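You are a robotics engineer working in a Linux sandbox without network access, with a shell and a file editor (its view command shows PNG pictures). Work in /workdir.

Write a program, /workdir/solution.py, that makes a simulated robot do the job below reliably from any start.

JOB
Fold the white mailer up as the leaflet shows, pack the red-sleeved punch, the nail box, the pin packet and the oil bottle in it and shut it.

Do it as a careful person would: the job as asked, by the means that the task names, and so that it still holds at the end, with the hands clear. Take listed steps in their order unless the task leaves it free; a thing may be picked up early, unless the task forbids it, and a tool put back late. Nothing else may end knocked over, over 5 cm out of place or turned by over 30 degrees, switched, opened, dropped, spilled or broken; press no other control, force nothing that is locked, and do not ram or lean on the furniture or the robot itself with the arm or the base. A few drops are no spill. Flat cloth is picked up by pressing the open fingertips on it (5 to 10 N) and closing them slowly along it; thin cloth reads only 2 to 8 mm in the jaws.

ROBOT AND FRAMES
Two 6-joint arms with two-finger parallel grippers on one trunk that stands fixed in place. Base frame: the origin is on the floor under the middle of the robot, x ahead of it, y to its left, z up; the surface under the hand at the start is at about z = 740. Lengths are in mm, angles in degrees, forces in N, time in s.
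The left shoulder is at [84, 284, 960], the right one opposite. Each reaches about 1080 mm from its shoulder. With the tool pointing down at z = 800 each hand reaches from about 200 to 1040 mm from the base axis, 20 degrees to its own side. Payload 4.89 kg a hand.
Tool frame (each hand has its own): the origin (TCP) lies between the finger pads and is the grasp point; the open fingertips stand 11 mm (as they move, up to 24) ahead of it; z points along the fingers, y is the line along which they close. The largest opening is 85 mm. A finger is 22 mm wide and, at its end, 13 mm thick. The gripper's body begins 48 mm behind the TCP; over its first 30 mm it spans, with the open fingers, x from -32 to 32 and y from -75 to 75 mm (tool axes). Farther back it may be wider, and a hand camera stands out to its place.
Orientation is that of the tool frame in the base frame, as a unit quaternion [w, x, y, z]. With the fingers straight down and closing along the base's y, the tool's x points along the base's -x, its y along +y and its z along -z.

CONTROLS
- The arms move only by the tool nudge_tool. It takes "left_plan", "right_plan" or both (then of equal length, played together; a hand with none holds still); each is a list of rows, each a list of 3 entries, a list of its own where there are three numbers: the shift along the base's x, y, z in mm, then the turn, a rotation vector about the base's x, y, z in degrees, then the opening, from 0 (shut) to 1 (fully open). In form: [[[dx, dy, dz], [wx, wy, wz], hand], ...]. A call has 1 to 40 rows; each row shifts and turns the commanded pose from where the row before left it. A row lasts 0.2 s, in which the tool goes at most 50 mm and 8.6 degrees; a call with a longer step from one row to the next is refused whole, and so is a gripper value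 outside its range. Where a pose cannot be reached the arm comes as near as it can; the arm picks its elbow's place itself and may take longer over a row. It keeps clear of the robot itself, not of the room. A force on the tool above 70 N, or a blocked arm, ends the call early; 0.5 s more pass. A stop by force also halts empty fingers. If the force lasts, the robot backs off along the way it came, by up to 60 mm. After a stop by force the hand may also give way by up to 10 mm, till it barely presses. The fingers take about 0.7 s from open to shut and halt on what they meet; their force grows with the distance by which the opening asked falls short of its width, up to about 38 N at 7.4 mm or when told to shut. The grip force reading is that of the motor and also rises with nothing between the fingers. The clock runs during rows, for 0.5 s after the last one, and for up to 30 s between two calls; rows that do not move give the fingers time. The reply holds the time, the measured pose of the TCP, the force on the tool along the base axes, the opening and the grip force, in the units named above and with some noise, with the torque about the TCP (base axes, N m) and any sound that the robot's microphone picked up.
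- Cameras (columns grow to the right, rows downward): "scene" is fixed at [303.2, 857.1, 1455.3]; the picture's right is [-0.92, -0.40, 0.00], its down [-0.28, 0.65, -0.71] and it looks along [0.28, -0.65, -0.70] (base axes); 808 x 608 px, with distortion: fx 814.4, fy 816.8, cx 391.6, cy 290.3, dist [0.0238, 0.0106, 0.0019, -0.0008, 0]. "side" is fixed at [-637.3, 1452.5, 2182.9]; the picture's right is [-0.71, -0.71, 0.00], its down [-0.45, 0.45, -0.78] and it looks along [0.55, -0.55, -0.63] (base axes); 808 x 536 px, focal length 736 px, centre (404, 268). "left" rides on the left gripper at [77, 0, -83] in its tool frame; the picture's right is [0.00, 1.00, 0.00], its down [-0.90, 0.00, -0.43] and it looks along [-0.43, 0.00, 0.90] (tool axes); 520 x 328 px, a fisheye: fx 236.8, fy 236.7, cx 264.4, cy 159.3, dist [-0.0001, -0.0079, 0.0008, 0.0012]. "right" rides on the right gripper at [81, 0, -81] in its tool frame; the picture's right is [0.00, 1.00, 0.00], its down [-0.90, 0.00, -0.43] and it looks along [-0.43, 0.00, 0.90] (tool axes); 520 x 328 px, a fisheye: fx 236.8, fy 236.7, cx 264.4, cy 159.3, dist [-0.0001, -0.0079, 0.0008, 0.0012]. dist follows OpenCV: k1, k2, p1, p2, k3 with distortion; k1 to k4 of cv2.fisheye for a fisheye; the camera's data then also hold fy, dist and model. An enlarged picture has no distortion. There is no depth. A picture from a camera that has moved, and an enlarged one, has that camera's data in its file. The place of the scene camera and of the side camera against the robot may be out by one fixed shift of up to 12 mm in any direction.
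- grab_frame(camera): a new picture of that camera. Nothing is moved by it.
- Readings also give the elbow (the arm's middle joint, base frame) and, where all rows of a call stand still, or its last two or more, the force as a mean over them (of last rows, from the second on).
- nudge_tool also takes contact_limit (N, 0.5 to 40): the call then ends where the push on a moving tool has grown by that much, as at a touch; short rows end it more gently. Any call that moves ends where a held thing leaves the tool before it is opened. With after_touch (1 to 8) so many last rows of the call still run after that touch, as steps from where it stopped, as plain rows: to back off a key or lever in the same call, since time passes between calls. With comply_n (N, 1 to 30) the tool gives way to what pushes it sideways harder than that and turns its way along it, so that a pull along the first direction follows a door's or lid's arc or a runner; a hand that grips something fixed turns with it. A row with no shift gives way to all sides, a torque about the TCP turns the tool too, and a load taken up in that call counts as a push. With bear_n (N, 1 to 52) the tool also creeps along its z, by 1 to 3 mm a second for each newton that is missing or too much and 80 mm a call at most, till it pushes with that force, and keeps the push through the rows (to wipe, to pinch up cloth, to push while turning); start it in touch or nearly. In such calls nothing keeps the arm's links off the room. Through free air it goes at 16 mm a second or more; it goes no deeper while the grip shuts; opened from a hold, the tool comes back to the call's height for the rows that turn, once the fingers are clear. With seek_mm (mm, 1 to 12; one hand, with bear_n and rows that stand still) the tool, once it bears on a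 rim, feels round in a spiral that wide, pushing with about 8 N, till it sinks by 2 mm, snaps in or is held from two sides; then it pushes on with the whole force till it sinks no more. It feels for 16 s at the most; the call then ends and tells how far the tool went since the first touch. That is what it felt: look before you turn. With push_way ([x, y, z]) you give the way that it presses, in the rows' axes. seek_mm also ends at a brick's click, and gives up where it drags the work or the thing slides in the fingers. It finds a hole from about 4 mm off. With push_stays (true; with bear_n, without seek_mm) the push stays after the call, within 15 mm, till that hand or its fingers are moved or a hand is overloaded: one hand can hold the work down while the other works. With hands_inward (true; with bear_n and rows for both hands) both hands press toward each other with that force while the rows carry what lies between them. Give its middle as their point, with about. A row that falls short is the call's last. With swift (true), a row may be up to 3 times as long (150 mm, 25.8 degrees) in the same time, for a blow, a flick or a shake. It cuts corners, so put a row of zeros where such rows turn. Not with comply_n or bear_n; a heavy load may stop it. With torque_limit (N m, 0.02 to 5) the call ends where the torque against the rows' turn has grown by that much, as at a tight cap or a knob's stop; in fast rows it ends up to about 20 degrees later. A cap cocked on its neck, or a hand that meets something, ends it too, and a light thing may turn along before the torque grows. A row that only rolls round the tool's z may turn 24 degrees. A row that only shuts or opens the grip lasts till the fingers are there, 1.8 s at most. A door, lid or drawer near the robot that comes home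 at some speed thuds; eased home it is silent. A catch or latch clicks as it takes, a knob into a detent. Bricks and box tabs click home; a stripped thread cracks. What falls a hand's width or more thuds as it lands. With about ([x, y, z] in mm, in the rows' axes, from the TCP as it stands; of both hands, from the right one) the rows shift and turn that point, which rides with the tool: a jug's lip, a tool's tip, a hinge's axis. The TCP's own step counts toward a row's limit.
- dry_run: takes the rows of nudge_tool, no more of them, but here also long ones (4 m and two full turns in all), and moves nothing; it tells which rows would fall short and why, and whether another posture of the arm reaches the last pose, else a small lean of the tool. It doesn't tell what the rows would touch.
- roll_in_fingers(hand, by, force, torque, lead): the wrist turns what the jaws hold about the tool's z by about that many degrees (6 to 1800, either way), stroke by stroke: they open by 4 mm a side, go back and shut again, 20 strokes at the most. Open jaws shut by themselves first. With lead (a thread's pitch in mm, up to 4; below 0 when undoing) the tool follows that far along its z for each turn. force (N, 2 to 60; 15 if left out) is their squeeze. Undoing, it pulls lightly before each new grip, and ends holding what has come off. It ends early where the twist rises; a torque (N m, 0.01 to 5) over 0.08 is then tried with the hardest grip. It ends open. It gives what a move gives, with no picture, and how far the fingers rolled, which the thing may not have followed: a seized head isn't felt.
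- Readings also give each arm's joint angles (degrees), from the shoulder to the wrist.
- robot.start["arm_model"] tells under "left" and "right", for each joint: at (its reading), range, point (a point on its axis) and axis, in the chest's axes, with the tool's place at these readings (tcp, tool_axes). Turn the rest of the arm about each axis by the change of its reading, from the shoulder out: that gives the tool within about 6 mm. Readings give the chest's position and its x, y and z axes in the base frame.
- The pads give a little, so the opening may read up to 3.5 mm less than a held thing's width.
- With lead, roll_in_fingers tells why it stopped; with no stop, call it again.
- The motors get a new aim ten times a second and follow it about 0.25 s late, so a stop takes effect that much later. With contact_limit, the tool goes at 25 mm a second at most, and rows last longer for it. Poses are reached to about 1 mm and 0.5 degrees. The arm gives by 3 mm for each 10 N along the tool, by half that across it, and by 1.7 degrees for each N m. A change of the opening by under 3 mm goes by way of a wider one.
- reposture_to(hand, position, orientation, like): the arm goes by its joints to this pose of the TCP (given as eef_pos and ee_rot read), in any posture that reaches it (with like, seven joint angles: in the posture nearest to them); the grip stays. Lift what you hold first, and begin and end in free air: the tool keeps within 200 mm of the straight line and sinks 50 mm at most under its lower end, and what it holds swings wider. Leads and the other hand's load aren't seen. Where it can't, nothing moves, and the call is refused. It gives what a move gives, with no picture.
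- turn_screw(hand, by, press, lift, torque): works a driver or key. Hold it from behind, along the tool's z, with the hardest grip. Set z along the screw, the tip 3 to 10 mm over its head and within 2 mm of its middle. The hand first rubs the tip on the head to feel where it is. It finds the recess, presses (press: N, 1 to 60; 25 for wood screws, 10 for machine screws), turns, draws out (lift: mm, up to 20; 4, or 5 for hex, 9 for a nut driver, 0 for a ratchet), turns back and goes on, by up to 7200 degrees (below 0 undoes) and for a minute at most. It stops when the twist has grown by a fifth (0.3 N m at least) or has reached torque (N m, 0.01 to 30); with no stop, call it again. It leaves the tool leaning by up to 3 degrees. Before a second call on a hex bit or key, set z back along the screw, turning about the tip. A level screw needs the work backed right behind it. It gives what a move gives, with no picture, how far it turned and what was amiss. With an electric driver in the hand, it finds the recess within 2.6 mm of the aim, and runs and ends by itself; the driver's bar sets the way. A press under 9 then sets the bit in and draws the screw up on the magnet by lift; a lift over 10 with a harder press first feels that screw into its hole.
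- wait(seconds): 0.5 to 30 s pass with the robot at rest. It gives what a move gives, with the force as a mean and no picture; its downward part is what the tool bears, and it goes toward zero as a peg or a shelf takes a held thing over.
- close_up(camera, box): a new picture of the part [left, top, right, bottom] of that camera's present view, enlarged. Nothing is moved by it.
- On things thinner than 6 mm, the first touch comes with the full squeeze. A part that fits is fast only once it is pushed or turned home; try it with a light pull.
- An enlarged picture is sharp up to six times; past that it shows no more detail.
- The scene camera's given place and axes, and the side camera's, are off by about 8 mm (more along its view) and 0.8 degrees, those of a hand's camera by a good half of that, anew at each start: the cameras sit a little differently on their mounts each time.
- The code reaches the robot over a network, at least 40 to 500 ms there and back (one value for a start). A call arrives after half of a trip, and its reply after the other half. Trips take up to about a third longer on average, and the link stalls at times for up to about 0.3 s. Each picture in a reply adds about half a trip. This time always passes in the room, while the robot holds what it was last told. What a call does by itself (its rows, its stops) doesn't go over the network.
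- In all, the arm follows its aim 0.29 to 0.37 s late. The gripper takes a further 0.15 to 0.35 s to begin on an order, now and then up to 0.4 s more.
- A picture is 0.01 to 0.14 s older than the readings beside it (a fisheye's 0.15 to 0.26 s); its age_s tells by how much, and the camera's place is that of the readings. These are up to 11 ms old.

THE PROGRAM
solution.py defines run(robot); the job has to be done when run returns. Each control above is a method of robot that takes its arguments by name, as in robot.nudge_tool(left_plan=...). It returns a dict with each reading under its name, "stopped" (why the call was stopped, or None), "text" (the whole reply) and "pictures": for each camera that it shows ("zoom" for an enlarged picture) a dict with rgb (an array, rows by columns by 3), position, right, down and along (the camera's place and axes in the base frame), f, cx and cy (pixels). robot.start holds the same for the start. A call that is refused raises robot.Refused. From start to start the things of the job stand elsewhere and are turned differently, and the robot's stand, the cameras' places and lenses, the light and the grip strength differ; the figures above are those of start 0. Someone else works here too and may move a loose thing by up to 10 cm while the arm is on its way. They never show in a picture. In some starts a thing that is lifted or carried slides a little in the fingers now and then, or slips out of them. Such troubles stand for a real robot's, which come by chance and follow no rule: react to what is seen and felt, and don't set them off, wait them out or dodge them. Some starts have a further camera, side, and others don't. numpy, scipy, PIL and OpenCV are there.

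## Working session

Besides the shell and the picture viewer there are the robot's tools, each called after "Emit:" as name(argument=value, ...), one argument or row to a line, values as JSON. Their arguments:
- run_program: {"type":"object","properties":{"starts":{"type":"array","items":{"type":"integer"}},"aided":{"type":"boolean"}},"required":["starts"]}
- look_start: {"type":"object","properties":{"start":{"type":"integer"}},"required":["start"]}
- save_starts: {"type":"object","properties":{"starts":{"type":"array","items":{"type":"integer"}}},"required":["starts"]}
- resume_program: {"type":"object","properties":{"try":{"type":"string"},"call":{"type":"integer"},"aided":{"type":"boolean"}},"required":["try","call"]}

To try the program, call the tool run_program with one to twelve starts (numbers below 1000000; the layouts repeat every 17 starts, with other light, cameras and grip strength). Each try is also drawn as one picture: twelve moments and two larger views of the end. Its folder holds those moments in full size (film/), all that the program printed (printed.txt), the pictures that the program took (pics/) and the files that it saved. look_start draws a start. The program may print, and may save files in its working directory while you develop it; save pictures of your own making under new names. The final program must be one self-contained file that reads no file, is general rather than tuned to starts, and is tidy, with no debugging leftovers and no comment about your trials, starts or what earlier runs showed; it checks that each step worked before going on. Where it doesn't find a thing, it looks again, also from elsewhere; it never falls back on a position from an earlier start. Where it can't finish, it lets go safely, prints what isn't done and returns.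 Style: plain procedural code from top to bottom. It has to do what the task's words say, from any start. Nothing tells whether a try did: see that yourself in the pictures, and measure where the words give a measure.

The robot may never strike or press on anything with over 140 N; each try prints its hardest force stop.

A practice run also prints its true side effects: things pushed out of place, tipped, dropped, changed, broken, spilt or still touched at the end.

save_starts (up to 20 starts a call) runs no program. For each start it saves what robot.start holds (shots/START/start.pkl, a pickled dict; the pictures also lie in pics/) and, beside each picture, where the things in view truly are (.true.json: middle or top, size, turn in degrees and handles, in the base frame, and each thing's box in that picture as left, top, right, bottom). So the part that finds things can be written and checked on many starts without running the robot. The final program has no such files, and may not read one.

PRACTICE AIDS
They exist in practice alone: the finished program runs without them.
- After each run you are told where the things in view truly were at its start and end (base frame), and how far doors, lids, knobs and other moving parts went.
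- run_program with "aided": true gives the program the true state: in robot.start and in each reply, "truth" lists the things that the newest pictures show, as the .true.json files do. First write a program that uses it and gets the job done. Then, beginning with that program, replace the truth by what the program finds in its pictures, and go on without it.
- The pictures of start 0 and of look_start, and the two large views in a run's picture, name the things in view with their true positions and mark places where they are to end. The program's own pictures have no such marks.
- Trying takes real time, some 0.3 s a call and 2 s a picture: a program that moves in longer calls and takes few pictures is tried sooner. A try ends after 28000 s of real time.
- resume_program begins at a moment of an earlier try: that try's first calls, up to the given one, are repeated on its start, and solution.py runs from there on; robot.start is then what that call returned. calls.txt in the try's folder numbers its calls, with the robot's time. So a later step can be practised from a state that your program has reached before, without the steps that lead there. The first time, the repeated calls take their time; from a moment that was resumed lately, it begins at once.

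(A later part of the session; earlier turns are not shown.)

```bash
cd /workdir; cat src/d_look.py src/e_fold.py
```

```text
# ---------------------------------------------------------------- looking
# A station is the place of the TCP and the roll of the upright tool.

STATIONS = ({'left': (500, 200, 1120, 0), 'right': (500, -200, 1120, 0)},
            {'left': (450, 480, 1100, 0), 'right': (680, -150, 1100, 0)},
            {'left': (640, 300, 1130, 0), 'right': (470, -420, 1100, 0)})


def go_to(stations):
    move({hand: over(hand, (within_reach(hand, vec(*place), rolled(roll)), rolled(roll), FULL, 1), 300) + [stay(3)]
          for hand, (*place, roll) in stations.items()})


def snap(hand):
    return prepare(hand, now.robot.grab_frame(camera=hand)['pictures'][hand])


def look(stations):
    attempt(go_to, stations)
    return [snap(hand) for hand in stations]


def beside_mailer(roll=0):
    x, y, _ = now.origin + (45 * now.axes[:, 1] if angle_of('back') < 15 else 0) - (40 * cos(roll), 0, 0)
    return {'left': (x, y + 190, 1045, -roll), 'right': (x, y - 190, 1045, roll)}


def find_blank(views=None):
    """Find the flat blank in these views, or else in new ones."""
    for stations in STATIONS[:1] + STATIONS:
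        views = views or look(stations)
        now.box = SimpleNamespace(origin=vec(640, 0, TABLE), axes=np.eye(3), folds={})
        search_mailer(views[1:], now.box, 300, 180, 15)
        search_mailer(views, now.box, 18, 6, 6)
        if fit_mailer(views, now.box, {}, rise=6)[0] > 0.7:
            set_frame(now.box.origin, heading(now.box.axes[:, 0]))
            return views
        views = None
    raise Trouble('the mailer was not found')


def calibrate(hands=HANDS):
    """Learn how the hand cameras sit on their mounts from the flat blank, seen with the tools rolled three ways."""
    box = now.box
    for least in (0.95, 0.92, 0.88, 0.84, 0.8):
        x, y, _ = now.origin + 45 * now.axes[:, 1]
        views = [view for roll, z in ((-80, 1060), (80, 1060), (0, 1130))
                 for view in look({hand: (x, y + (140 if hand == 'left' else -140), z, roll) for hand in hands})]
        box.origin, box.axes = now.origin, now.axes
        search_mailer(views[-2:], box, 120, 24, 12)
        search_mailer(views[-2:], box, 12, 4, 4)
        for rise, loose in ((0.5, dict.fromkeys(('back', 'lid', 'tuck'), 1)), (4, dict.fromkeys(CREASES, 4))):
            share, _ = fit_mailer(views, box, loose, rise, learn=True)
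            now.origin, now.axes = box.origin, box.axes
            if share > least:
                now.calibrated = True
                return views
    raise Trouble('the blank was not seen clearly')


def look_at_mailer(worked=()):
    """Fit the mailer's model to new pictures. The creases just worked on may stand at any angle."""
    box, views, expected = now.box, [], {name: angle_of(name) for name in worked}
    box.origin, box.axes = now.origin, now.axes
    for roll, reach, swing, step, least in ((0, 12, 4, 4, 0.77), (70, 42, 12, 6, 0.66), (0, 135, 36, 9, 0.6),
                                            (70, 135, 36, 9, 0.55)):
        views = (views if roll else []) + look(beside_mailer(roll))
        search_mailer(views, box, reach, swing, step)
        search_folds(views, box, expected)
        share, unsure = fit_mailer(views, box, {name: 8 if name in worked else 2 for name in CREASES})
        if share > least and unsure < 1.5:
            set_frame(box.origin, heading(box.axes[:, 0]))
            return views
    raise Trouble('the mailer was not seen clearly')


def find_leaflet(views):
    """Find the leaflet in the first of these views, or else in new ones of the left hand. None if it is not seen."""
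    leaflet = views and spot_leaflet(views[0])
    for stations in STATIONS:
        leaflet = leaflet or spot_leaflet(*look({'left': stations['left']}))
    return leaflet


def find_thing(name, views):
    """Find a thing in these views, or else in more of them."""
    for stations in STATIONS + STATIONS[:1]:
        thing = spot_thing(name, views)
        if thing:
            return thing
        views = views + look(stations)
    raise Trouble(f'the {name} was not found')


# ---------------------------------------------------------------- folding the tray
# Card springs back, so each crease is bent well past its place and held there for a while.

def named(part):
    return ('right ' if now.side > 0 else 'left ') + part


def angle_of(name):
    return now.box.folds.get(name, 0)


def on_wall(angle, radius, face=-CARD / 2):
    """How far out from its crease and how high a point on a wall's outer face is."""
    return radius * cos(angle) - face * sin(angle), CARD / 2 + radius * sin(angle) + face * cos(angle)


def at_slots(height, opening=26, rows=1, u=101, front_up=0):
    axes = turn((1, 0, 0), -front_up) @ leaning(45, (-1, 0, 0), (1, 0, 0))
    return at((u, 0, height), axes, opening, x=-11, rows=rows)


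def pinch_slots(hand):
    """Let the fingertips' corners drop into the two slots of one side and grip the card between them."""
    move({hand: over(hand, at_slots(24, 48, u=103), 160)})
    press_at(hand, at_slots(7, 48, u=103), 5)
    bear(hand, 5, [shifted(hand, -6 * now.side * now.axes[:, 0], 4), shifted(hand, 0, 4), stay(8, 26), stay(4)])
    check_hold(hand, 33, 41, 'the slots')


def under_front(angle):
    axes, (out, z) = leaning(35, (0, -1, 0)), on_wall(angle, 60)
    overlap = axes[:, 2] if angle < 55 else vec(0, cos(angle), -sin(angle))
    return at(vec(85, -59 - out, z) + 10 * overlap, axes, x=-11)


def under_lid(angle, away=0):
    point = vec(72, 59 + 195 * cos(angle) + 8 * sin(angle), 195 * sin(angle) - 14 * cos(angle))
    return at(point + (away, 0, 0), leaning(48, flat(22), UP), x=11)


def start_walls():
    """Lift the blank, put the other hand's fingers under a wall, lay the blank down and raise that wall."""
    holder, folder = work_on(1)
    axes = leaning(35, (0, -1, 0))
    pinch_slots(holder)
    if angle_of('front') < 15:
        move({holder: [at_slots(45, rows=4)]})
        move({folder: over(folder, at((85, -150, 25), axes, x=-11), 160) + [under_front(24)]})
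        move({holder: [at_slots(28, rows=3, front_up=3), at_slots(11, rows=4, front_up=5.5), at_slots(3, rows=4, front_up=1),
                       stay(1)]})
        bear(holder, 15)
        move({folder: [under_front(a) for a in range(28, 73, 4)] + [stay(2)] + [under_front(a) for a in range(64, 23, -8)]
              + [at((85, -135, 35), axes, x=-11), at((100, -130, 110), leaning(15, (0, -1, 0)), x=-11)]})
        now.box.folds['front'] = 31
    if angle_of('back') < 15:
        move({holder: [at_slots(55, rows=5)]})
        move({folder: [at((230, -100, 130), UPRIGHT, x=-11), at((200, 235, 130), leaning(48, flat(22), UP), x=11),
                       under_lid(10, 60), under_lid(10)]})
        move({holder: [at_slots(14, rows=6, front_up=-3), at_slots(3, rows=3), stay(1)]})
        bear(holder, 15)
        move({folder: [under_lid(a) for a in range(14, 83, 4)] + [stay(3)] + [under_lid(a) for a in range(70, 25, -6)]
              + [under_lid(25, 70), under_lid(25, 110), at((260, 130, 170), leaning(20, flat(22), UP))]})
        now.box.folds['back'] = 31
    let_go(holder, 48, 60)


def stand_back_wall(folder):
    def on_lid(angle, radius, lean=0):
        out, z = on_wall(angle, radius)
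        return at((70, 59 + out, z), leaning(lean, flat(22), (-1, 0, 0)), y=-8)

    def on_back(angle, radius, u=-30):
        out, z = on_wall(angle, radius)
        return at((u, 59 + out, z), leaning(25, (0, 1, 0), (-1, 0, 0)), y=8)

    low = min(25, angle_of('back') - 5)
    move({folder: over(folder, under_lid(low, 110), 200) + [under_lid(low, 70), under_lid(low)]
          + [under_lid(a) for a in range(25, 91, 5)]
          + [on_lid(a, 195, 1.2 * max(0, 130 - a)) for a in range(95, 136, 5)]})
    move({folder: [on_back(133, 190, 60), on_back(131, 60), on_back(140, 50), on_back(147, 50), stay(30),
                   on_back(131, 60), on_back(125, 190, 60)] + [on_lid(a, 200) for a in range(120, 89, -10)]
          + [on_lid(70, 220), on_lid(80, 290), at((70, 90, 315), pointing((-1, 0, 0)))]}, step=25)
    now.box.folds['back'] = 85


def stand_front_wall(folder):
    def on_front(angle):
        out, z = on_wall(angle, 60 if angle < 90 else 48)
        return at((-70, -59 - out, z - 12 * (angle < 90)), UPRIGHT, x=-11)

    move({folder: [at((0, -140, 300), UPRIGHT, x=-11), at((-70, -140, 20), UPRIGHT, x=-11)]
          + [on_front(a) for a in range(25, 151, 5)] + [stay(34)] + [on_front(a) for a in range(143, 59, -10)]
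          + [at((0, -100, 150), UPRIGHT, x=-11)]})
    now.box.folds['front'] = 84


def stand_walls():
    """Hold the blank down by its left panel and bend the back and the front wall until they stay up."""
    holder, folder = work_on(1)
    axes = leaning(12, (-1, 0, 0))
    move({holder: over(holder, at((-205, 0, 24), axes, FULL, x=11), 190)})
    press_at(holder, at((-205, 0, 7), axes, FULL, x=11), 30)
    if angle_of('back') < 70:
        stand_back_wall(folder)
    if angle_of('front') < 70:
        stand_front_wall(folder)
    let_go(holder, FULL)


def at_front_wall(z, opening=0, out=0, rows=1):
    """The fingers astride the front wall, which leans out by this angle."""
    lean = turn((1, 0, 0), out)
    return at(vec(-50, -59, 0) + lean @ (0, 0, z), lean @ leaning(8, (-1, 0, 0)), opening, x=11, rows=rows)


def hold_front_wall(hand, out):
    move({hand: over(hand, at_front_wall(80, 40, 4), 160)})
    feel_along(hand, [at_front_wall(45, 40, 4)])
    move({hand: [at_front_wall(30, 40, 4), at_front_wall(10, 14, out, 4), at_front_wall(7, 0, out, 4), stay(1)]})
    bear(hand, 20)
    check_hold(hand, 1.5, 6, 'the front wall')


def fold_ears(side):
    """Sweep the two ears of one side round with the shut fingers."""
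    def behind_front_ear(angle, z=24):
        radius, corner = 45 if angle <= 90 else 38, 11 * np.clip((90 - angle) / 10, -1, 1) + 8 * (80 < angle < 100)
        return at((117.8 + radius * cos(angle) + 1.5 * sin(angle), -59 + radius * sin(angle) - 1.5 * cos(angle) - corner, z),
                  UPRIGHT)

    def behind_back_ear(angle):
        radius, corner = 46 if angle <= 90 else 38, 11 * np.clip((90 - angle) / 10, -1, 1) + 8 * (80 < angle < 100)
        facing = min(angle + 15, 90)
        point = vec(104.8, 61.5, 24) + radius * flat(-angle) + 1.5 * flat(90 - angle)
        return at(point + 13 * flat(90 - facing) - corner * flat(-facing), leaning(30 - facing / 9, flat(-facing)))

    holder, folder = work_on(side)
    hold_front_wall(holder, 0)
    move({folder: over(folder, behind_front_ear(-20, 90), 160) + [behind_front_ear(a) for a in range(-20, 141, 10)]
          + [behind_front_ear(148), stay(25)] + [behind_front_ear(a) for a in range(140, 59, -20)]
          + [behind_front_ear(50, 110)]})
    now.box.folds[named('front ear')] = 72
    outward = leaning(30, (1, 0, 0))
    move({folder: [at((215, 0, 110), leaning(20, (1, 0, 0))), at((215, 95, 60), outward), at((155, 95, 24), outward)]
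          + [behind_back_ear(a) for a in range(0, 151, 10)] + [stay(25)] + [behind_back_ear(a) for a in range(140, 59, -20)]
          + [at((175, 15, 40), leaning(20, (0, -1, 0))), at((200, 0, 130), UPRIGHT)]})
    now.box.folds[named('back ear')] = 72
    let_go(holder, 30)


def raise_side(side):
    """Tip the tray up, put the fingers under the side panel, set the tray down and bend the outer wall up.

    The front wall is held leaning out: that lifts its ear, which would else jam against the rising wall.
    """
    def under(u, z, lean=55, rows=1):
        return at((u, -15, z), leaning(lean, (1, 0, 0), (-1, 0, 1)), x=11, rows=rows)

    def on_arc(angle):
        out, z = on_wall(angle, np.interp(angle, (48, 68), (105, 78)))
        return under(108.3 + out, z, np.interp(angle, (60, 90), (55, 40)))

    holder, folder = work_on(side)
    hold_front_wall(holder, 10)
    place, axes, _ = now.aim[holder]
    place = place + 5 * UP
    move({holder: [(place + 24 * UP, turn(now.axes[:, 1], -7 * side) @ axes, None, 5)],
          folder: over(folder, under(255, 50), 130) + [under(255, 22, rows=3)]})
    move({folder: [under(210, 22, rows=2)]})
    move({holder: [(place, axes, None, 6), stay(1)]})
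    bear(holder, 20)
    move({folder: [on_arc(a) for a in range(15, 91, 3)]
          + [stay(8), under(160, 75, 40), under(240, 85, 30), at((245, -15, 110), pointing((-1, -1, 0)))]})
    move({holder: [at_front_wall(7, 0, -1, 5), stay(1)]})
    now.box.folds.update({named('outer'): 40, named('front ear'): 86, named('back ear'): 80})
    let_go(holder, 34)


def hold_left_wall(hand):
    def at_wall(v, z, opening=0, rows=1):
        return at((-105, v, z), leaning(10, (0, -1, 0)), opening, rows=rows)

    move({hand: over(hand, at_wall(-15, 85, 34), 160)})
    feel_along(hand, [at_wall(-8, 50, 34)])
    move({hand: [at_wall(0, 20, 34, 2), at_wall(0, 20, rows=4), stay(2)]})
    check_hold(hand, 7, 13, 'the left wall')
    bear(hand, 20)


def hold_back_ear(hand):
    """Grip the far side's back ear and tip it down until the back wall is almost upright.

    If that wall leans out, its ear props up the double wall's top; if it leans in, its own edge does.
    """
    def at_ear(u, v, z, opening=0, tipped=0, rows=1):
        tip = turn((1, 0, 0), tipped)
        return at(vec(u, 59, 0) + tip @ (0, v - 59, z), tip @ leaning(5, (0, -1, 0)), opening, rows=rows)

    move({hand: over(hand, at_ear(-111, 15, 90, 32), 160)})
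    feel_along(hand, [at_ear(-111, 30, 34, 32)])
    move({hand: [at_ear(-105.5, 30, 32, rows=6), stay(3)]})
    check_hold(hand, 1.5, 6, 'the back ear')
    move({hand: [at_ear(-105.5, 30, 32, 0, 86 - angle_of('back'), 5)]})
    bear(hand, 8)


def roll_side(side):
    """Roll the inner wall over the ears, squeeze it against the outer wall and press its tabs home.

    The hand leans far out, so that a fingertip and not the finger's side meets the panel. That finger
    bends the wall's top just above its crease while the other one keeps the outer wall up.
    """
    def pushing(u, z, opening, lean, rows=1):
        return at((u, 0, z), leaning(lean, (1, 0, 0), (0, -1, 0)), opening, y=-opening / 2, rows=rows)

    def astride(inner, outer, z, rows=1):
        return at(((inner + outer) / 2, 0, z), UPRIGHT, outer - inner, rows=rows)

    def swung(angle):
        return astride(100 - 47 * sin(angle), 113, 62 - 47 * cos(angle))

    holder, folder = work_on(side)
    (hold_left_wall if side > 0 else hold_back_ear)(holder)
    move({folder: over(folder, pushing(270, 50, 38, 35), 200)
          + [pushing(258, 25, 38, 40, 2), pushing(208, 41, 38, 50, 4), pushing(183, 50, 38, 50, 3)]})
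    move({folder: [pushing(122, 48, 38, 50, 12), pushing(113, 50, 38, 25, 6), astride(103, 141, 67, 5), stay(1)]})
    bear(folder, 25)
    if measured(folder)[0][2] < astride(103, 141, 54)[0][2]:
        raise Trouble('the finger slipped off the inner wall')
    move({folder: [astride(101, 139, 65, 2), pushing(148, 42, 55, 25, 4), pushing(111, 46, 55, 25, 6), astride(57, 113, 42, 6)]})
    move({folder: [swung(a) for a in range(65, 24, -5)] + [astride(82, 112, 17), stay(2)]})
    now.clicks = 0
    now.box.folds.update({named(part): 89 for part in ('outer', 'top', 'inner', 'front ear', 'back ear')}, back=87)
    move({folder: [astride(90, 110, 20.5, 4), astride(96, 110, 22.5, 4), astride(100, 110, 24, 4),
                   astride(105, 105, 24, 5), stay(2)]})
    check_width(folder, 7, 13, 'the double wall')
    move({folder: [astride(105, 105, 16, 3), stay(1)]})
    above, on = (at((103, 0, z), leaning(10, (0, -1, 0)), rows=3) for z in (85, 71))
    move({folder: [astride(98, 112, 20, 5), astride(90, 120, 85, 2), above, on, stay(1)]})
    for newtons in (10, 20, 35):
        if newtons < 30 or now.clicks < 2:
            bear(folder, newtons)
    move({folder: [above]})
    let_go(holder, 14)


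def carry_tray(place):
    """Take the tray by its front wall to another place, just clear of the table."""
    holder, other = work_on(1)
    park(other)
    hold_front_wall(holder, 5)
    move({holder: [at_front_wall(19, 0, 8, 3)]})
    set_frame(place, -90)
    move({holder: [at_front_wall(19, 0, 8, 3), at_front_wall(7, 0, 5, 3), stay(1)]}, step=15, swing=3)
    let_go(holder, 34)
```

```bash
cd /workdir; cat src/f_pack.py src/g_shut.py src/i_run.py
```

```text
# ---------------------------------------------------------------- picking and packing

SPOTS = {'punch': (0, -24), 'nail box': (-32, 21), 'pin packet': (26, 26), 'oil bottle': (42, 21)}


def grip_point(name, thing):
    """Where the fingertips go: on the punch at the inner end of its sleeve, on the others at the middle."""
    x, y, _ = thing.centre + 17 * (name == 'punch') * thing.way
    return vec(x, y, TABLE + (13 if name == 'punch' else 8))


def best_grip(hand, name, lean, field):
    thing = now.things[name]
    poses = [tip_at(grip_point(name, thing), leaning(lean, s * thing.way), thing.size[1] + 24) for s in (1, -1)]
    costs = [pose_cost(hand, field, *pose[:3]) + abs(posture(hand, *pose[:2])[1]) / 100 for pose in poses]
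    return poses[np.argmin(costs)][1], min(costs)


def pick(hand, name, lean):
    """Look at a thing from just above it and grip it. Tells whether its way points to the camera's side."""
    for _ in range(4):
        before = now.things[name]
        axes = best_grip(hand, name, lean, obstacles(without=name))[0]
        hover = tip_at(grip_point(name, before) + 130 * UP, pointing(axes[:, 0]), FULL)
        move({hand: over(hand, hover, 320) + [stay(3)]})
        thing = now.things[name] = spot_thing(name, [snap(hand)], before.centre) or find_thing(name, [])
        if np.linalg.norm(thing.centre - before.centre) < 20 and abs(thing.way @ before.way) > cos(15):
            break
    else:
        raise Trouble(f'the {name} was not seen clearly')
    forward = np.sign(thing.way @ axes[:, 0])
    point, axes, across = grip_point(name, thing), leaning(lean, forward * thing.way), thing.size[1]
    move({hand: [tip_at(point + (thing.size[2] + 12) * UP, axes, across + 24, 3)]})
    feel_along(hand, [tip_at(point, axes, across + 24)], 8)
    move({hand: [tip_at(point, axes, across - 2, 3), stay(3, 0), stay(1)]})
    check_hold(hand, across - 7, across + 4, f'the {name}')
    return forward


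def carry_thing(hand, name, goal):
    """Carry what is held to a pose, at that pose's height and by the freest of a few ways."""
    (start, _, _), (end, axes, _, _), field = now.aim[hand], goal, obstacles(without=name)
    lift = [shifted(hand, 15 * UP, 2), (vec(*start[:2], end[2]), None, 0, 2)]
    ways = [lift + [(vec(x, y, end[2]), turned, 0, 1), (end, axes, 0, 1)]
            for x in (start[0], end[0], 480, 560) for y in (start[1], end[1]) for turned in (None, axes)]

    def cost(way):
        poses = interpolate(hand, way, 35, 8)
        return path_cost(pose_cost(hand, field, *map(np.array, zip(*poses)))) + len(poses) / 20

    move({hand: min(ways, key=cost)}, step=35)


def set_down(hand, goal, opening, slide=None):
    """Lower what is held until it touches, slide it along if so asked, and open the fingers there."""
    touched = move({hand: [goal[:2] + (0, 1)]}, contact_limit=6)
    if slide is not None:
        move({hand: [shifted(hand, 2 * touched * UP)]})
        move({hand: [shifted(hand, slide)]}, contact_limit=6)
    now.held.clear()
    move({hand: [shifted(hand, UP), stay(4, opening), shifted(hand, 30 * UP, 3)]})


def shift_thing(name, centre, way):
    pick('left', name, 0)
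    thing, field = now.things[name], obstacles(without=name)
    point, across = vec(*centre[:2], TABLE + 8), thing.size[1]
    axes = min((pointing(way), pointing(-way)), key=lambda axes: abs(posture('left', point, axes)[1])
               + 100 * pose_cost('left', field, *tip_at(point, axes, across + 24)[:3]))
    carry_thing('left', name, tip_at(point + 40 * UP, axes, across))
    move({'left': [tip_at(point + 12 * UP, axes, across)[:2] + (0, 2)]})
    set_down('left', tip_at(point, axes, across), across + 16)
    thing.centre, thing.way = vec(*centre[:2], thing.centre[2]), way


def in_tray(name, forward, z, du=0):
    """The pose that holds a thing at this height over its place in the tray."""
    work_on(1)
    axes = pointing((1, 0, 0)) if name == 'punch' else leaning(18, (0, -1, 0))
    off_middle = -10 * forward * (name in ('punch', 'oil bottle')) * unit(axes[:, 0] * (1, 1, 0))
    return at(vec(*SPOTS[name], z) + (du, 0, 0) + off_middle, axes, now.things[name].size[1])[:2] + (0, 1)


def put_in(hand, name, forward):
    """Lower a thing into the tray. The pin packet is slid along to make room for the bottle."""
    slide = -32 * now.axes[:, 0] if name == 'pin packet' else None
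    move({hand: [in_tray(name, forward, 100, 250 if hand == 'right' else -250), in_tray(name, forward, 100)]}, step=35)
    set_down(hand, in_tray(name, forward, 18 if name == 'punch' else 12.5), now.things[name].size[1] + 7, slide)
    if name == 'punch':
        move({hand: [at((-10 * forward, v, z), leaning(lean, (0, -1, 0), (1, 0, 0)), rows=rows) for v, z, lean, rows in
                     ((-24, 60, 0, 1), (-15, 60, 12, 3), (22, 55, 25, 2), (22, 18, 25, 3), (-4, 17, 12, 8),
                      (-4, 17, 12, 2), (5, 18, 15, 2), (0, 130, 15, 2))]})
    else:
        move({hand: [shifted(hand, 90 * UP, 2)]})
    move({hand: [at((190 if hand == 'right' else -190, -40, 180), now.axes.T @ now.aim[hand][1], 40)]})


def is_in_tray(name, views):
    """Whether the thing's colour, for the white bottle that of its nozzle, shows between the tray's walls."""
    points = grid(np.arange(-98, 99, 2), np.arange(-56, 57, 2), [15]) @ now.axes.T + now.origin
    colour, least = ('green', 5) if name == 'oil bottle' else (THINGS[name][0], 80)
    return max(lookup(getattr(view, colour), project(view, points)).sum() for view in views) >= least


def fetch(name):
    hand = 'right' if name == 'punch' else 'left'
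    forward = pick(hand, name, 0 if name == 'punch' else 18)
    carry_thing(hand, name, in_tray(name, forward, 100, 250 if hand == 'right' else -250))
    put_in(hand, name, forward)


def pack(name):
    for _ in range(5):
        attempt(fetch, name)
        if is_in_tray(name, look_at_mailer()):
            del now.things[name]
            return
    raise Trouble(f'the {name} could not be packed')


# ---------------------------------------------------------------- shutting the lid
# Here the lid's lean is counted from the upright toward the front wall.

def lid_way(lean):
    return vec(0, -sin(lean), cos(lean))


def on_lid(lean, reach):
    return vec(0, 61, 62.5) + reach * lid_way(lean)


def on_tuck(lean, bent, reach, u, face=0):
    return on_lid(lean, 115) + reach * lid_way(lean + bent) + face * lid_way(lean + bent + 90) + (u, 0, 0)


def fold_wings():
    """Grip both wings from above, turn them in and lower the lid until they are between the side walls."""
    def at_wing(side, lean, bent, opening=0, away=0, rows=1):
        work_on(side)
        outward = vec(cos(bent), 0, 0) + sin(bent) * lid_way(lean + 90)
        axes = pointing(outward, -lid_way(lean) * cos(12) - outward * sin(12))
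        return at(on_lid(lean, 76) + (96.8, 0, 0) + 26 * outward - away * axes[:, 2], axes, opening, rows=rows)

    def both(*poses):
        move({hand: [at_wing(side, *pose) for pose in poses] for hand, side in zip(HANDS, (-1, 1))})

    lean = angle_of('back') + angle_of('lid') - 88
    bent = {side: angle_of(name) for side, name in ((-1, 'left wing'), (1, 'right wing'))}
    sides = dict(zip(HANDS, (-1, 1)))
    move({hand: over(hand, at_wing(side, lean, bent[side], 36, 60), 240)
          + [at_wing(side, lean, bent[side], 36, rows=3), at_wing(side, lean, bent[side], rows=4), stay(2)]
          for hand, side in sides.items()})
    for hand in HANDS:
        check_hold(hand, 1.5, 6, 'its wing')
    both(*[(0, a) for a in range(6, 97, 6) if a > min(bent.values())])
    both(*[(a, 95 if a < 40 else 92) for a in range(4, 57, 4)], (56, 92, 0, 0, 10))
    now.held.clear()
    both((56, 90, 24, 0, 3), (50, 90, 24, 70, 3), (20, 60, 24, 110))
    now.box.folds.update({'lid': 34, 'left wing': 86, 'right wing': 86})
    for hand, side in sides.items():
        work_on(side)
        move({hand: [at((210, -50, 250), UPRIGHT, 24)]})


def back_up(hand):
    """Stand the open fingers behind the back wall, so that the light box cannot slide away."""
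    z = unit((0.3, -0.72, -1))
    axes = pointing(np.cross(np.cross(z, (0, -1, 0)), z), z)
    move({hand: [at((-270, -20, 200), UPRIGHT, 76)]
          + [at(point, axes, 76, x=11, rows=rows) for point, rows in
             (((-240, 110, 120), 1), ((15, 100, 80), 1), ((15, 80, 42), 3), ((15, 62.5, 42), 4))] + [stay(1)]})


def crease_tuck(hand, lean):
    """Grip the tuck from the side and bend it in."""
    def at_tuck(lean, bent, opening=0, away=0, rows=1):
        way = lid_way(lean + bent)
        axes = pointing(way, vec(-cos(22), 0, 0) + sin(22) * way)
        return at(on_tuck(lean, bent, 46, 74) - away * axes[:, 2], axes, opening, rows=rows)

    aside = leaning(50, (1, 0.7, 0), (0, -1, 0))
    move({hand: [at((230, 20, 230), aside, 76), at_tuck(lean, 0, 76, 60), at_tuck(lean, 0, 76, rows=3),
                 at_tuck(lean, 0, rows=7), stay(2)]})
    check_hold(hand, 1.5, 6, 'the tuck')
    move({hand: [at_tuck(35 + a / 10, a) for a in range(5, 71, 5)]
          + [at_tuck(43.5, 85, rows=4), at_tuck(44.7, 97, rows=4), stay(3), at_tuck(38, 50, rows=8)]})
    now.held.clear()
    move({hand: [at_tuck(38, 50, 24, rows=3), at_tuck(38, 50, 24, 60, 2), at((200, -50, 220), aside, 46)]})
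    now.box.folds['tuck'] = 50


def shut_lid():
    """Crease the tuck, steer it behind the front wall with one finger and press the lid down."""
    def finger(point, lean=20, opening=46, which=1, rows=1):
        axes = leaning(lean, (0, -1, 0), (1, 0, 0))
        return at(point, axes, opening, y=which * opening / 2 * np.sign(-axes[1, 1]), rows=rows)

    def behind_tuck(bent, above=0, rows=1):
        return finger(on_tuck(33 + 0.22 * (bent - 45), bent, 38, 35, -1.5) + above * UP, rows=rows)

    fence, folder = work_on(-1)
    back_up(fence)
    if angle_of('tuck') < 30:
        crease_tuck(folder, angle_of('lid') + angle_of('back') - 86.5)
    move({folder: [finger((150, -70, 195)), behind_tuck(45, 25), behind_tuck(45, rows=3)]
          + [behind_tuck(a) for a in range(50, 116, 5)]
          + [stay(1), finger((35, -47, 82), rows=6), finger((35, -49, 70), rows=5), stay(1)]})
    resync(fence)
    move({folder: [finger((35, -6, 85), 0, 72, -1, 6), stay(1)],
          fence: [shifted(fence, now.axes @ (0, 25, 10), 3), shifted(fence, now.axes @ (100, 40, 100), 3)]})
    move({folder: [finger((35, -6, 66), 0, 72, -1, 8), stay(1)]})
    bear(folder, 12, [stay(15)])
    move({folder: [shifted(folder, 15 * UP, 5), shifted(folder, 100 * UP, 2)], fence: [at((-220, 20, 200), UPRIGHT, 76)]})
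    now.box.folds.update(back=91, lid=87, tuck=92)


# ---------------------------------------------------------------- the job
# A step comes with its arguments and the least angles at which it must leave its creases.

FIRST_FOLDS = (
    (start_walls, (), {'front': 15, 'back': 15}),
    (stand_walls, (), {'front': 70, 'back': 70}),
    (fold_ears, (1,), {'right front ear': 45, 'right back ear': 45}),
    (fold_ears, (-1,), {'left front ear': 45, 'left back ear': 45}),
    (raise_side, (-1,), {'left outer': 32, 'left top': -20, 'back': 60}))
LAST_FOLDS = (
    (raise_side, (1,), {'right outer': 32, 'right top': -20, 'back': 60}),
    (roll_side, (-1,), {'left outer': 80, 'left top': 20, 'left inner': 60, 'back': 60}),
    (roll_side, (1,), {'right outer': 80, 'right top': 20, 'right inner': 60}))
SHUTTING = (
    (fold_wings, (), {'lid': 22, 'left wing': 70, 'right wing': 70}),
    (shut_lid, (), {'lid': 70, 'tuck': 70}))


def work_through(steps):
    """Do each step and look at what it did; try again where it fell short."""
    for step, arguments, least in steps:
        for _ in range(4):
            attempt(step, *arguments)
            look_at_mailer(least)
            short = [name for name, angle in least.items() if angle_of(name) < angle]
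            if not short:
                break
        else:
            raise Trouble(f'not folded far enough: {", ".join(short)}')


def take_to(place, carry):
    """Carry the mailer until it is seen at its place."""
    for _ in range(6):
        if np.linalg.norm(now.origin[:2] - place) < 15 and abs(wrap(heading(now.axes[:, 0]) + 90)) < 5:
            return
        attempt(carry, place)
        look_at_mailer()
    raise Trouble('the mailer could not be brought to its place')


def survey():
    views = calibrate() + look(STATIONS[0]) + look(STATIONS[1])
    now.things = {name: find_thing(name, views) for name in THINGS}
    map_table(views)


def free_blank(views):
    """Slide the blank out from anything that it lies against, so that it can be lifted."""
    for least in (25, 15, 10, 10):
        unpinch_blank(views, least - 5)
        survey()
        if distance_from((now.fixed > 0) & (now.fixed < LEVELS[-1]))[cells(pose_mailer(now.box)[0])].min() > least:
            return
        attempt(slide_blank_off)
        views = None
    raise Trouble('the blank is caught')


def make_room():
    """Choose where to fold the first side, where the last and where to pack, and clear these places."""
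    first = choose_place(FIRST_FOLDS, {}, vec(570, -20))
    trials = [rehearse(FIRST_FOLDS, first, {})]
    second = choose_place(LAST_FOLDS, trials[0].box.folds, first)
    trials.append(rehearse(((carry_tray, (second,), {}),) + LAST_FOLDS, first, trials[0].box.folds))
    packing = tuple((put_in, (HANDS[name == 'punch'], name, 1), {}) for name in THINGS) + SHUTTING
    third = choose_place(packing, trials[1].box.folds, vec(590, min(second[1], 30)))
    trials.append(rehearse(((carry_tray, (third,), {}),) + packing, second, trials[1].box.folds))
    trials[2].box.folds = trials[1].box.folds
    trials[2].box.origin = vec(*third, TABLE)
    clear_the_way(trials)
    return first, second, third


def run(robot):
    vars(now).update(robot=robot, reply=robot.start, held={}, clicks=0, rehearsal=None, wood={}, calibrated=False,
                     mount={hand: np.zeros(6) for hand in HANDS}, side=1, things={}, leaflet_home=None)
    now.aim = {hand: (*measured(hand), min(FULL, width(hand))) for hand in HANDS}
    undone = ['folding the mailer', *(f'packing the {name}' for name in THINGS), 'shutting the lid']
    try:
        free_blank([prepare(hand, robot.start['pictures'][hand]) for hand in HANDS])
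        first, second, third = make_room()
        look_at_mailer()
        take_to(first, bring_blank)
        work_through(FIRST_FOLDS)
        take_to(second, carry_tray)
        work_through(LAST_FOLDS)
        undone.pop(0)
        take_to(third, carry_tray)
        for name in THINGS:
            pack(name)
            undone.pop(0)
        work_through(SHUTTING)
        if now.leaflet_home:
            undone = ['putting the leaflet back']
            put_leaflet_back()
        print('The mailer is folded, packed and shut.')
    except Trouble as trouble:
        withdraw()
        print(f'Stopped because {trouble}. Not done: {", ".join(undone)}.')
```

```bash
cd /workdir; cat src/h_plan.py
```

```text
# ---------------------------------------------------------------- room on the table

CELL = 5
CELLS = grid(np.arange(100, 1200, CELL), np.arange(-850, 950, CELL), [TABLE]).reshape(220, -1, 3)
LEVELS = np.array([8, 24, 42, 60, *range(80, 301, 20), 900], np.float32)


def cells(points):
    index = np.rint((points[..., :2] - CELLS[0, 0, :2]) / CELL).astype(np.int32)
    return np.clip(index[..., 0], 0, CELLS.shape[0] - 1), np.clip(index[..., 1], 0, CELLS.shape[1] - 1)


def distance_from(mask):
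    return cv2.distanceTransform((mask == 0).astype(np.uint8), cv2.DIST_L2, 5).clip(0, 400) * CELL


def raised(heights, points, height):
    """A height map with a block of this height standing over the points."""
    block = np.zeros_like(heights)
    cv2.fillConvexPoly(block, cv2.convexHull(np.stack(cells(points)[::-1], -1)), float(height))
    return np.maximum(heights, block)


def footprint(name, thing):
    """Points over a thing's footprint; the punch's takes in its shaft and its rest."""
    length, across, ahead = (176, 54, 27) if name == 'punch' else (*thing.size[:2], 0)
    if name == 'oil bottle':
        length, ahead = 72, 10
    local = grid(np.linspace(-length / 2, length / 2, 5) + ahead, (-across / 2, across / 2))
    return thing.centre + local @ np.stack([thing.way, np.cross(UP, thing.way)])


def with_things(heights, without=None):
    for name, thing in now.things.items():
        if name != without:
            heights = raised(heights, footprint(name, thing), thing.size[2] + 6 * (name == 'punch'))
    return heights


def with_mailer(heights, box):
    points, _, owners, _ = pose_mailer(box)
    for name in PANELS:
        heights = raised(heights, points[owners == name], max(CARD, points[owners == name, 2].max() - TABLE))
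    return heights


def map_table(views):
    """Whatever is not wood, mailer or thing is an obstacle; white ones rise backward like the leaflet.

    Behind the table stands a wall.
    """
    def count(masks):
        return sum(lookup(mask, project(view, CELLS)).astype(int) for view, mask in zip(views, masks))

    def solid(mask, size):
        return cv2.morphologyEx(mask.astype(np.uint8), cv2.MORPH_OPEN, np.ones((size, size), np.uint8)) > 0

    def largest(mask):
        _, labels, stats, _ = cv2.connectedComponentsWithStats(mask.astype(np.uint8))
        return labels == 1 + np.argmax([*stats[1:, cv2.CC_STAT_AREA], 0])

    wood, shown = count([view.wood for view in views]), count([view.lit for view in views])
    white, empty = count([view.card for view in views]) > 0.55 * shown, np.zeros(wood.shape, np.float32)
    bare, blank = wood > 0.55 * shown, with_mailer(empty, now.box) > 0
    now.inland = distance_from(raised(empty, CELLS[largest(solid(bare | blank, 5)) & solid(bare, 3)], 1) == 0)
    known = distance_from(with_mailer(with_things(empty), now.box)) < 12
    taken = solid(np.maximum.accumulate(now.inland > 15, 0) & (wood == 0) & ~known, 3)
    depth = np.cumsum(taken, 0)
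    depth -= np.maximum.accumulate(depth * ~taken, 0)
    least = np.where(distance_from(white) < 25, 20, 85)
    now.fixed = (np.clip(1.5 * CELL * depth, least, 280) * taken).astype(np.float32)
    now.fixed[np.flatnonzero(now.inland.any(1))[-1] + 1:] = LEVELS[-1]


def field_of(heights):
    """For each level, how far each cell is from what stands that high."""
    return np.stack([distance_from(heights > low) for low in [0, *LEVELS[:-1]]], -1)


def obstacles(without=None):
    return field_of(with_mailer(with_things(now.fixed, without), now.box))


def gap(field, points):
    return np.hypot(field[cells(points)], np.maximum(points[..., 2:].astype(np.float32) - TABLE - LEVELS, 0)).min(-1)


def hand_balls(hand, place, axes, opening):
    """The middles and radii of balls that cover the hand and the wrist, and the arm's strain."""
    opening = np.asarray(opening, float)
    half, reach = opening / 2, finger_reach(opening)
    parts = [(0, s * y, z, r) for s in (1, -1) for y, z, r in ((half + 5, reach - 10, 11), (half + 16, reach - 50, 16), (56, -72, 23))]
    parts += [(0, 0, -75, 34), (0, 0, -140, 45), (78, 0, -88, 28)]
    local = np.stack([np.stack(np.broadcast_arrays(*part, opening), -1) for part in parts], -2)
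    strain, _, wrist = posture(hand, place, axes)
    middles = place[..., None, :] + local[..., :3] @ np.swapaxes(axes, -1, -2)
    return np.concatenate([middles, wrist], -2), np.array([part[3] for part in parts] + [58] * 3), strain


def pose_cost(hand, field, place, axes, opening, margin=20):
    """How far the hand comes within the margin of an obstacle, or the arm is past its easy range."""
    middles, radii, strain = hand_balls(hand, place, axes, opening)
    return np.maximum((margin + radii - gap(field, middles)).max(-1), strain)


def path_cost(costs):
    return costs.max(-1) + 3 * costs.mean(-1)


def rehearse(steps, place, folds):
    """The poses of each hand and the mailer's points in these steps at this place. Nothing moves."""
    kept = dict(now.aim), now.box, now.origin, now.axes
    set_frame(place, -90)
    now.box = SimpleNamespace(origin=now.origin, axes=now.axes, folds=dict(folds))
    now.rehearsal, points = {hand: [] for hand in HANDS}, []
    go_to(beside_mailer())
    now.rehearsal = {hand: [] for hand in HANDS}
    for step, arguments, _ in steps:
        points.append(pose_mailer(now.box)[0][::3])
        step(*arguments)
        go_to(beside_mailer())
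    result = SimpleNamespace(hands={hand: [np.array(part) for part in zip(*poses[::2])] for hand, poses in now.rehearsal.items()},
                             mailer=np.unique(np.vstack(points), axis=0), box=now.box)
    (now.aim, now.box, now.origin, now.axes), now.rehearsal = kept, None
    return result


def choose_place(steps, folds, wish):
    """The place nearest to the wished one at which these steps keep clear of what must not be moved."""
    trial = rehearse(steps, wish, folds)
    field = field_of(raised(now.fixed, footprint('punch', now.things['punch']), 38))

    def cost(shift):
        floor = trial.box.origin + shift + grid((-60, 60), (-110, 110), [0])
        return (sum(path_cost(pose_cost(hand, field, place + shift, axes, opening, 25))
                    for hand, (place, axes, opening) in trial.hands.items())
                + path_cost(np.maximum(25 - gap(field, trial.mailer + shift), 0))
                + 3 * max(0, 15 - now.inland[cells(floor)].min()) + np.linalg.norm(shift * (2, 1, 0)) / 40)

    best = np.zeros(3)
    for step, count in ((30, 8), (10, 2)):
        best = min(best + step * grid(range(-2, 3), range(-count, count + 1), [0]), key=cost)
    return wish + best[:2]


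def clear_the_way(trials):
    """Move aside each small thing that lies where the work will go on, or where it would be hard to pick up."""
    busy = np.zeros(now.fixed.shape, np.uint8)
    for trial in trials:
        balls = [hand_balls(hand, *poses)[:2] for hand, poses in trial.hands.items()] + [(trial.mailer, 8)]
        for middles, radii in balls:
            radii = np.broadcast_to(radii, middles.shape[:-1])
            low = middles[..., 2] - radii < TABLE + 36
            for x, y, radius in zip(*cells(middles[low]), radii[low]):
                cv2.circle(busy, (int(y), int(x)), int(np.ceil(radius / CELL)), 1, -1)
    room = distance_from(busy)
    for name in sorted(list(THINGS)[1:], key=lambda name: -now.things[name].centre[1]):
        for _ in range(3):
            thing, here = now.things[name], obstacles(without=name)
            later = field_of(with_mailer(with_things(now.fixed, name), trials[-1].box))
            others = np.array([other.centre for other in now.things.values() if other is not thing])

            def cost(centres, way, spare):
                points = footprint(name, SimpleNamespace(centre=centres[:, None], way=way, size=thing.size))
                tips = centres * (1, 1, 0) + (TABLE + 8) * UP
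                grips = [pose_cost('left', later, *tip_at(tips, leaning(18, s * way), thing.size[1] + 24)[:3], spare) for s in (1, -1)]
                return np.maximum(spare - room[cells(points)].min(-1), 0) + np.minimum(*grips), points

            if cost(thing.centre[None], thing.way, 8)[0][0] < 1:
                break
            centres, options = grid(range(400, 820, 15), range(0, 720, 15), [thing.centre[2]]), []
            for way in map(flat, range(0, 180, 30)):
                costs, points = cost(centres, way, 30)
                apart = np.linalg.norm(centres[:, None] - others, axis=-1).min(-1)
                costs += (np.maximum(25 - here[cells(points)][..., 0].min(-1), 0) + np.maximum(100 - apart, 0)
                          + 3 * np.maximum(25 - now.inland[cells(points)].min(-1), 0)
                          + np.linalg.norm(centres - thing.centre, axis=-1) / 100)
                options.append((costs.min(), centres[costs.argmin()], way))
            if attempt(shift_thing, name, *min(options, key=lambda option: option[0])[1:]):
                break
        else:
            raise Trouble(f'the {name} could not be moved aside')


def move_blank(routes, height):
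    """Carry the blank at this height along the cheapest route, with the hand and the slots that suit it best.

    A route is an extra cost and the poses (x, y, yaw) that the blank passes through.
    """
    field, options, grips = field_of(with_things(now.fixed)), [], {}
    blank = pose_mailer(SimpleNamespace(origin=0.6 * height * UP, axes=np.eye(3), folds={}))[0][::8]
    for side in (1, -1):
        work_on(side)
        grip, axes, _, _ = at_slots(height)
        grips[side] = now.axes.T @ (grip - now.origin), now.axes.T @ axes
    for extra, poses in routes:
        poses = np.array([(*now.origin[:2], heading(now.axes[:, 0])), *poses])
        path = np.vstack([np.linspace(a, b, int(np.linalg.norm((b - a) / (25, 25, 6))) + 2) for a, b in zip(poses, poses[1:])])
        turns = spin(np.outer(np.radians(path[:, 2]), UP))
        origins = path * (1, 1, 0) + TABLE * UP
        extra += path_cost(np.maximum(30 - gap(field, origins[:, None] + blank @ turns.swapaxes(1, 2)), 0).max(-1)) + len(path) / 10
        options += [(extra + 2 * path_cost(pose_cost(hand, field, origins + turns @ grip, turns @ axes, 36)), hand, side, path)
                    for hand in HANDS for side, (grip, axes) in grips.items()]
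    _, hand, side, path = min(options, key=lambda option: option[0])
    park(HANDS[hand == 'left'])
    work_on(side)
    pinch_slots(hand)
    way = [at_slots(height, rows=6)]
    for x, y, yaw in path:
        set_frame((x, y), yaw)
        way.append(at_slots(height))
    move({hand: way + [stay(2), at_slots(min(12, height), rows=6), at_slots(5, rows=2)]}, step=25, swing=6.5)
    let_go(hand, 48, 60)


def slide_blank_off():
    move_blank([(0, [(*(now.origin + length * flat(way))[:2], heading(now.axes[:, 0]))])
                for way in range(0, 360, 15) for length in (55, 110)], 9)


def bring_blank(place):
    """Bring the blank to its place with the front wall toward the robot; if it lies far out, in two goes."""
    yaw = heading(now.axes[:, 0])
    turned = yaw + wrap(-90 - yaw)
    routes = [(0, [(*via, yaw), (*via, goal), (*place, goal)])
              for via in [now.origin[:2], place, *grid(range(420, 701, 70), range(-200, 151, 70))]
              for goal in (turned - 360, turned, turned + 360) if abs(goal - yaw) < 330]
    move_blank(routes + [(60, [(*via, yaw)]) for via in grid((560, 620), (-100, -30, 40))], 75)


# ---------------------------------------------------------------- a blank that is pinched in the leaflet's foot

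def at_leaflet(leaflet, depth, opening=0, lift=0, rows=1):
    """The fingers astride the right edge of the leaflet's board. At a depth of 70 that edge meets the palm."""
    axes = pointing(-leaflet.slope, leaflet.left * cos(28) - leaflet.slope * sin(28))
    return tip_at(leaflet.corner + 75 * leaflet.slope + depth * leaflet.left + lift * UP, axes, opening, rows)


def grip_leaflet(leaflet, depth):
    move({'right': over('right', at_leaflet(leaflet, -50, 64), 200)
          + [at_leaflet(leaflet, 25, 64, rows=3), at_leaflet(leaflet, depth, 40, rows=2), stay(4, 0), stay(1)]})
    check_width('right', 1.5, 6, 'the leaflet')


def release_leaflet():
    back = -130 * now.aim['right'][1][:, 2]
    move({'right': [stay(4, 30), shifted('right', back, 6), shifted('right', back + 100 * UP)]})


def pinched_length(leaflet):
    """How far from the corner the blank lies in the line of the leaflet's foot."""
    steps = np.arange(0, 300, CELL)
    blank = with_mailer(np.zeros(CELLS.shape[:2], np.float32), now.box) > 0
    return (steps * blank[cells(leaflet.corner + np.outer(steps, leaflet.left))]).max()


def strip_blank(leaflet):
    """Hold the leaflet by its edge, set a fingertip against the card's edge at its foot and ease them apart.

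    The leaflet is hardly lifted, so that the blank stays flat; if the finger rides over the card, it is lifted more.
    """
    def at_foot(along, away=0):
        axes = leaning(18, 0.25 * leaflet.left - leaflet.back, -leaflet.back)
        return tip_at(leaflet.corner + along * leaflet.left + 9.5 * UP + axes @ (11, 13, -away), axes, 0)

    length, depth = pinched_length(leaflet), 65
    move({'left': over('left', at_foot(length + 50, 150), 200), 'right': over('right', at_leaflet(leaflet, -50, 64), 200)})
    try:
        grip_leaflet(leaflet, depth)
        for lift in (6, 13, 20):
            move({'right': [at_leaflet(leaflet, depth, 0, lift, 2)]})
            for along in length + depth + vec(-20, 10, 40):
                move({'left': [at_foot(along, 45)]})
                if not move({'left': [at_foot(along)]}, contact_limit=4) or now.aim['left'][0][2] < at_foot(0, 3)[0][2]:
                    break
            move({'left': [shifted('left', 12 * leaflet.back, 8)]}, contact_limit=2)
            for _ in range(150):
                push = force('left') @ leaflet.left
                apart = measured('right')[0] - at_leaflet(leaflet, 70)[0] - measured('left')[0] + at_foot(0)[0]
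                riding = force('left')[2] > 6 + max(push, 0) / 2
                if riding or apart @ leaflet.left > (0 if push < 3 else 35):
                    break
                step, share = np.clip((28 - push) / 4, -2, 6), 1 if push < 4 else 0.4
                depth += (1 - share) * step
                move({'left': [shifted('left', -share * step * leaflet.left, 2)],
                      'right': [at_leaflet(leaflet, depth, 0, lift, 2), stay(1 if push < 12 else 10)]})
            clear = 10 * leaflet.left - 20 * leaflet.back + 5 * UP
            move({'left': [shifted('left', clear, 3), at_foot(depth - 30, 150)]})
            if not riding:
                break
        move({'right': [at_leaflet(leaflet, depth, rows=3)]})
    finally:
        release_leaflet()


def hold_blank_fast():
    """Steady the blank with the left hand until the right one, leaning to the right, has it by a pair of slots.

    That is the right pair, taken as the left pair of a frame beyond it, unless the wrist would then meet the wall.
    """
    side = -np.sign(now.axes[1, 0])
    beyond = side * now.axes[0, 0] < 0.5
    spot, axes = vec(*now.origin[:2], TABLE) - side * (55 if beyond else 205) * now.axes[:, 0], leaning(15, (-1, 1, 0))
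    move({'left': over('left', tip_at(spot + 24 * UP, axes, 50), 200)})
    press_at('left', tip_at(spot + 4 * UP, axes, 50), 10)
    calibrate(('right',))
    set_frame(now.origin + 202 * beyond * side * now.axes[:, 0], heading(now.axes[:, 0]))
    now.side = -side
    pinch_slots('right')
    bear('right', 25)
    let_go('left', FULL)


def push_leaflet_off():
    """Hold the blank and ease the leaflet to the left, one finger on its board's face and one round its edge."""
    def at_foot(away):
        axes = leaning(25, -turn(UP, 15) @ leaflet.back)
        return tip_at(leaflet.corner + 55 * leaflet.left + 30 * leaflet.slope - away * leaflet.back
                      + axes @ (11, -FULL / 2, 0), axes, FULL)

    hold_blank_fast()
    leaflet = find_leaflet([])
    if not leaflet:
        raise Trouble('the leaflet was not seen')
    points = pose_mailer(now.box)[0] - leaflet.corner
    goal = 55 + (points @ leaflet.left)[points @ leaflet.back > -5].max(initial=0)
    move({'left': over('left', at_foot(35), 200)})
    move({'left': [at_foot(-6)]}, contact_limit=2)
    for _ in range(200):
        push = -force('left') @ leaflet.left
        if (measured('left')[0] - at_foot(0)[0]) @ leaflet.left > goal and push < 8:
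            break
        move({'left': [shifted('left', np.clip((28 - push) / 4, -2, 5) * leaflet.left, 2), stay(1 if push < 12 else 10)]})
    clear = -15 * leaflet.left - 40 * leaflet.back
    move({'left': [shifted('left', -15 * leaflet.left, 3), shifted('left', clear, 3), shifted('left', clear + 120 * UP, 3)]})
    let_go('right', 48, 60)


def unpinch_blank(views, least):
    """Find the blank, and part it from the leaflet if at least this length of it is pinched.

    The slots give a firm hold against a pull on a side panel, but not against one on the lid.
    """
    for least in (least, 5, 5, 5, 5, np.inf):
        leaflet = find_leaflet(find_blank(views))
        if not leaflet or pinched_length(leaflet) < least:
            return
        now.leaflet_home, views = now.leaflet_home or leaflet, None
        if (leaflet.corner - now.origin) @ now.axes[:, 1] > 120:
            attempt(strip_blank, leaflet)
        else:
            attempt(push_leaflet_off)


def slide_leaflet(leaflet, goal):
    try:
        grip_leaflet(leaflet, 30)
        move({'right': [at_leaflet(leaflet, 30, 0, 4, 2), at_leaflet(goal, 30, 0, 4, 12), at_leaflet(goal, 30)]})
    finally:
        release_leaflet()


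def put_leaflet_back():
    for _ in range(4):
        leaflet = find_leaflet([])
        if leaflet and np.linalg.norm(leaflet.corner - now.leaflet_home.corner) < 20:
            return
        if leaflet:
            attempt(slide_leaflet, leaflet, now.leaflet_home)
    raise Trouble('the leaflet could not be put back')
```

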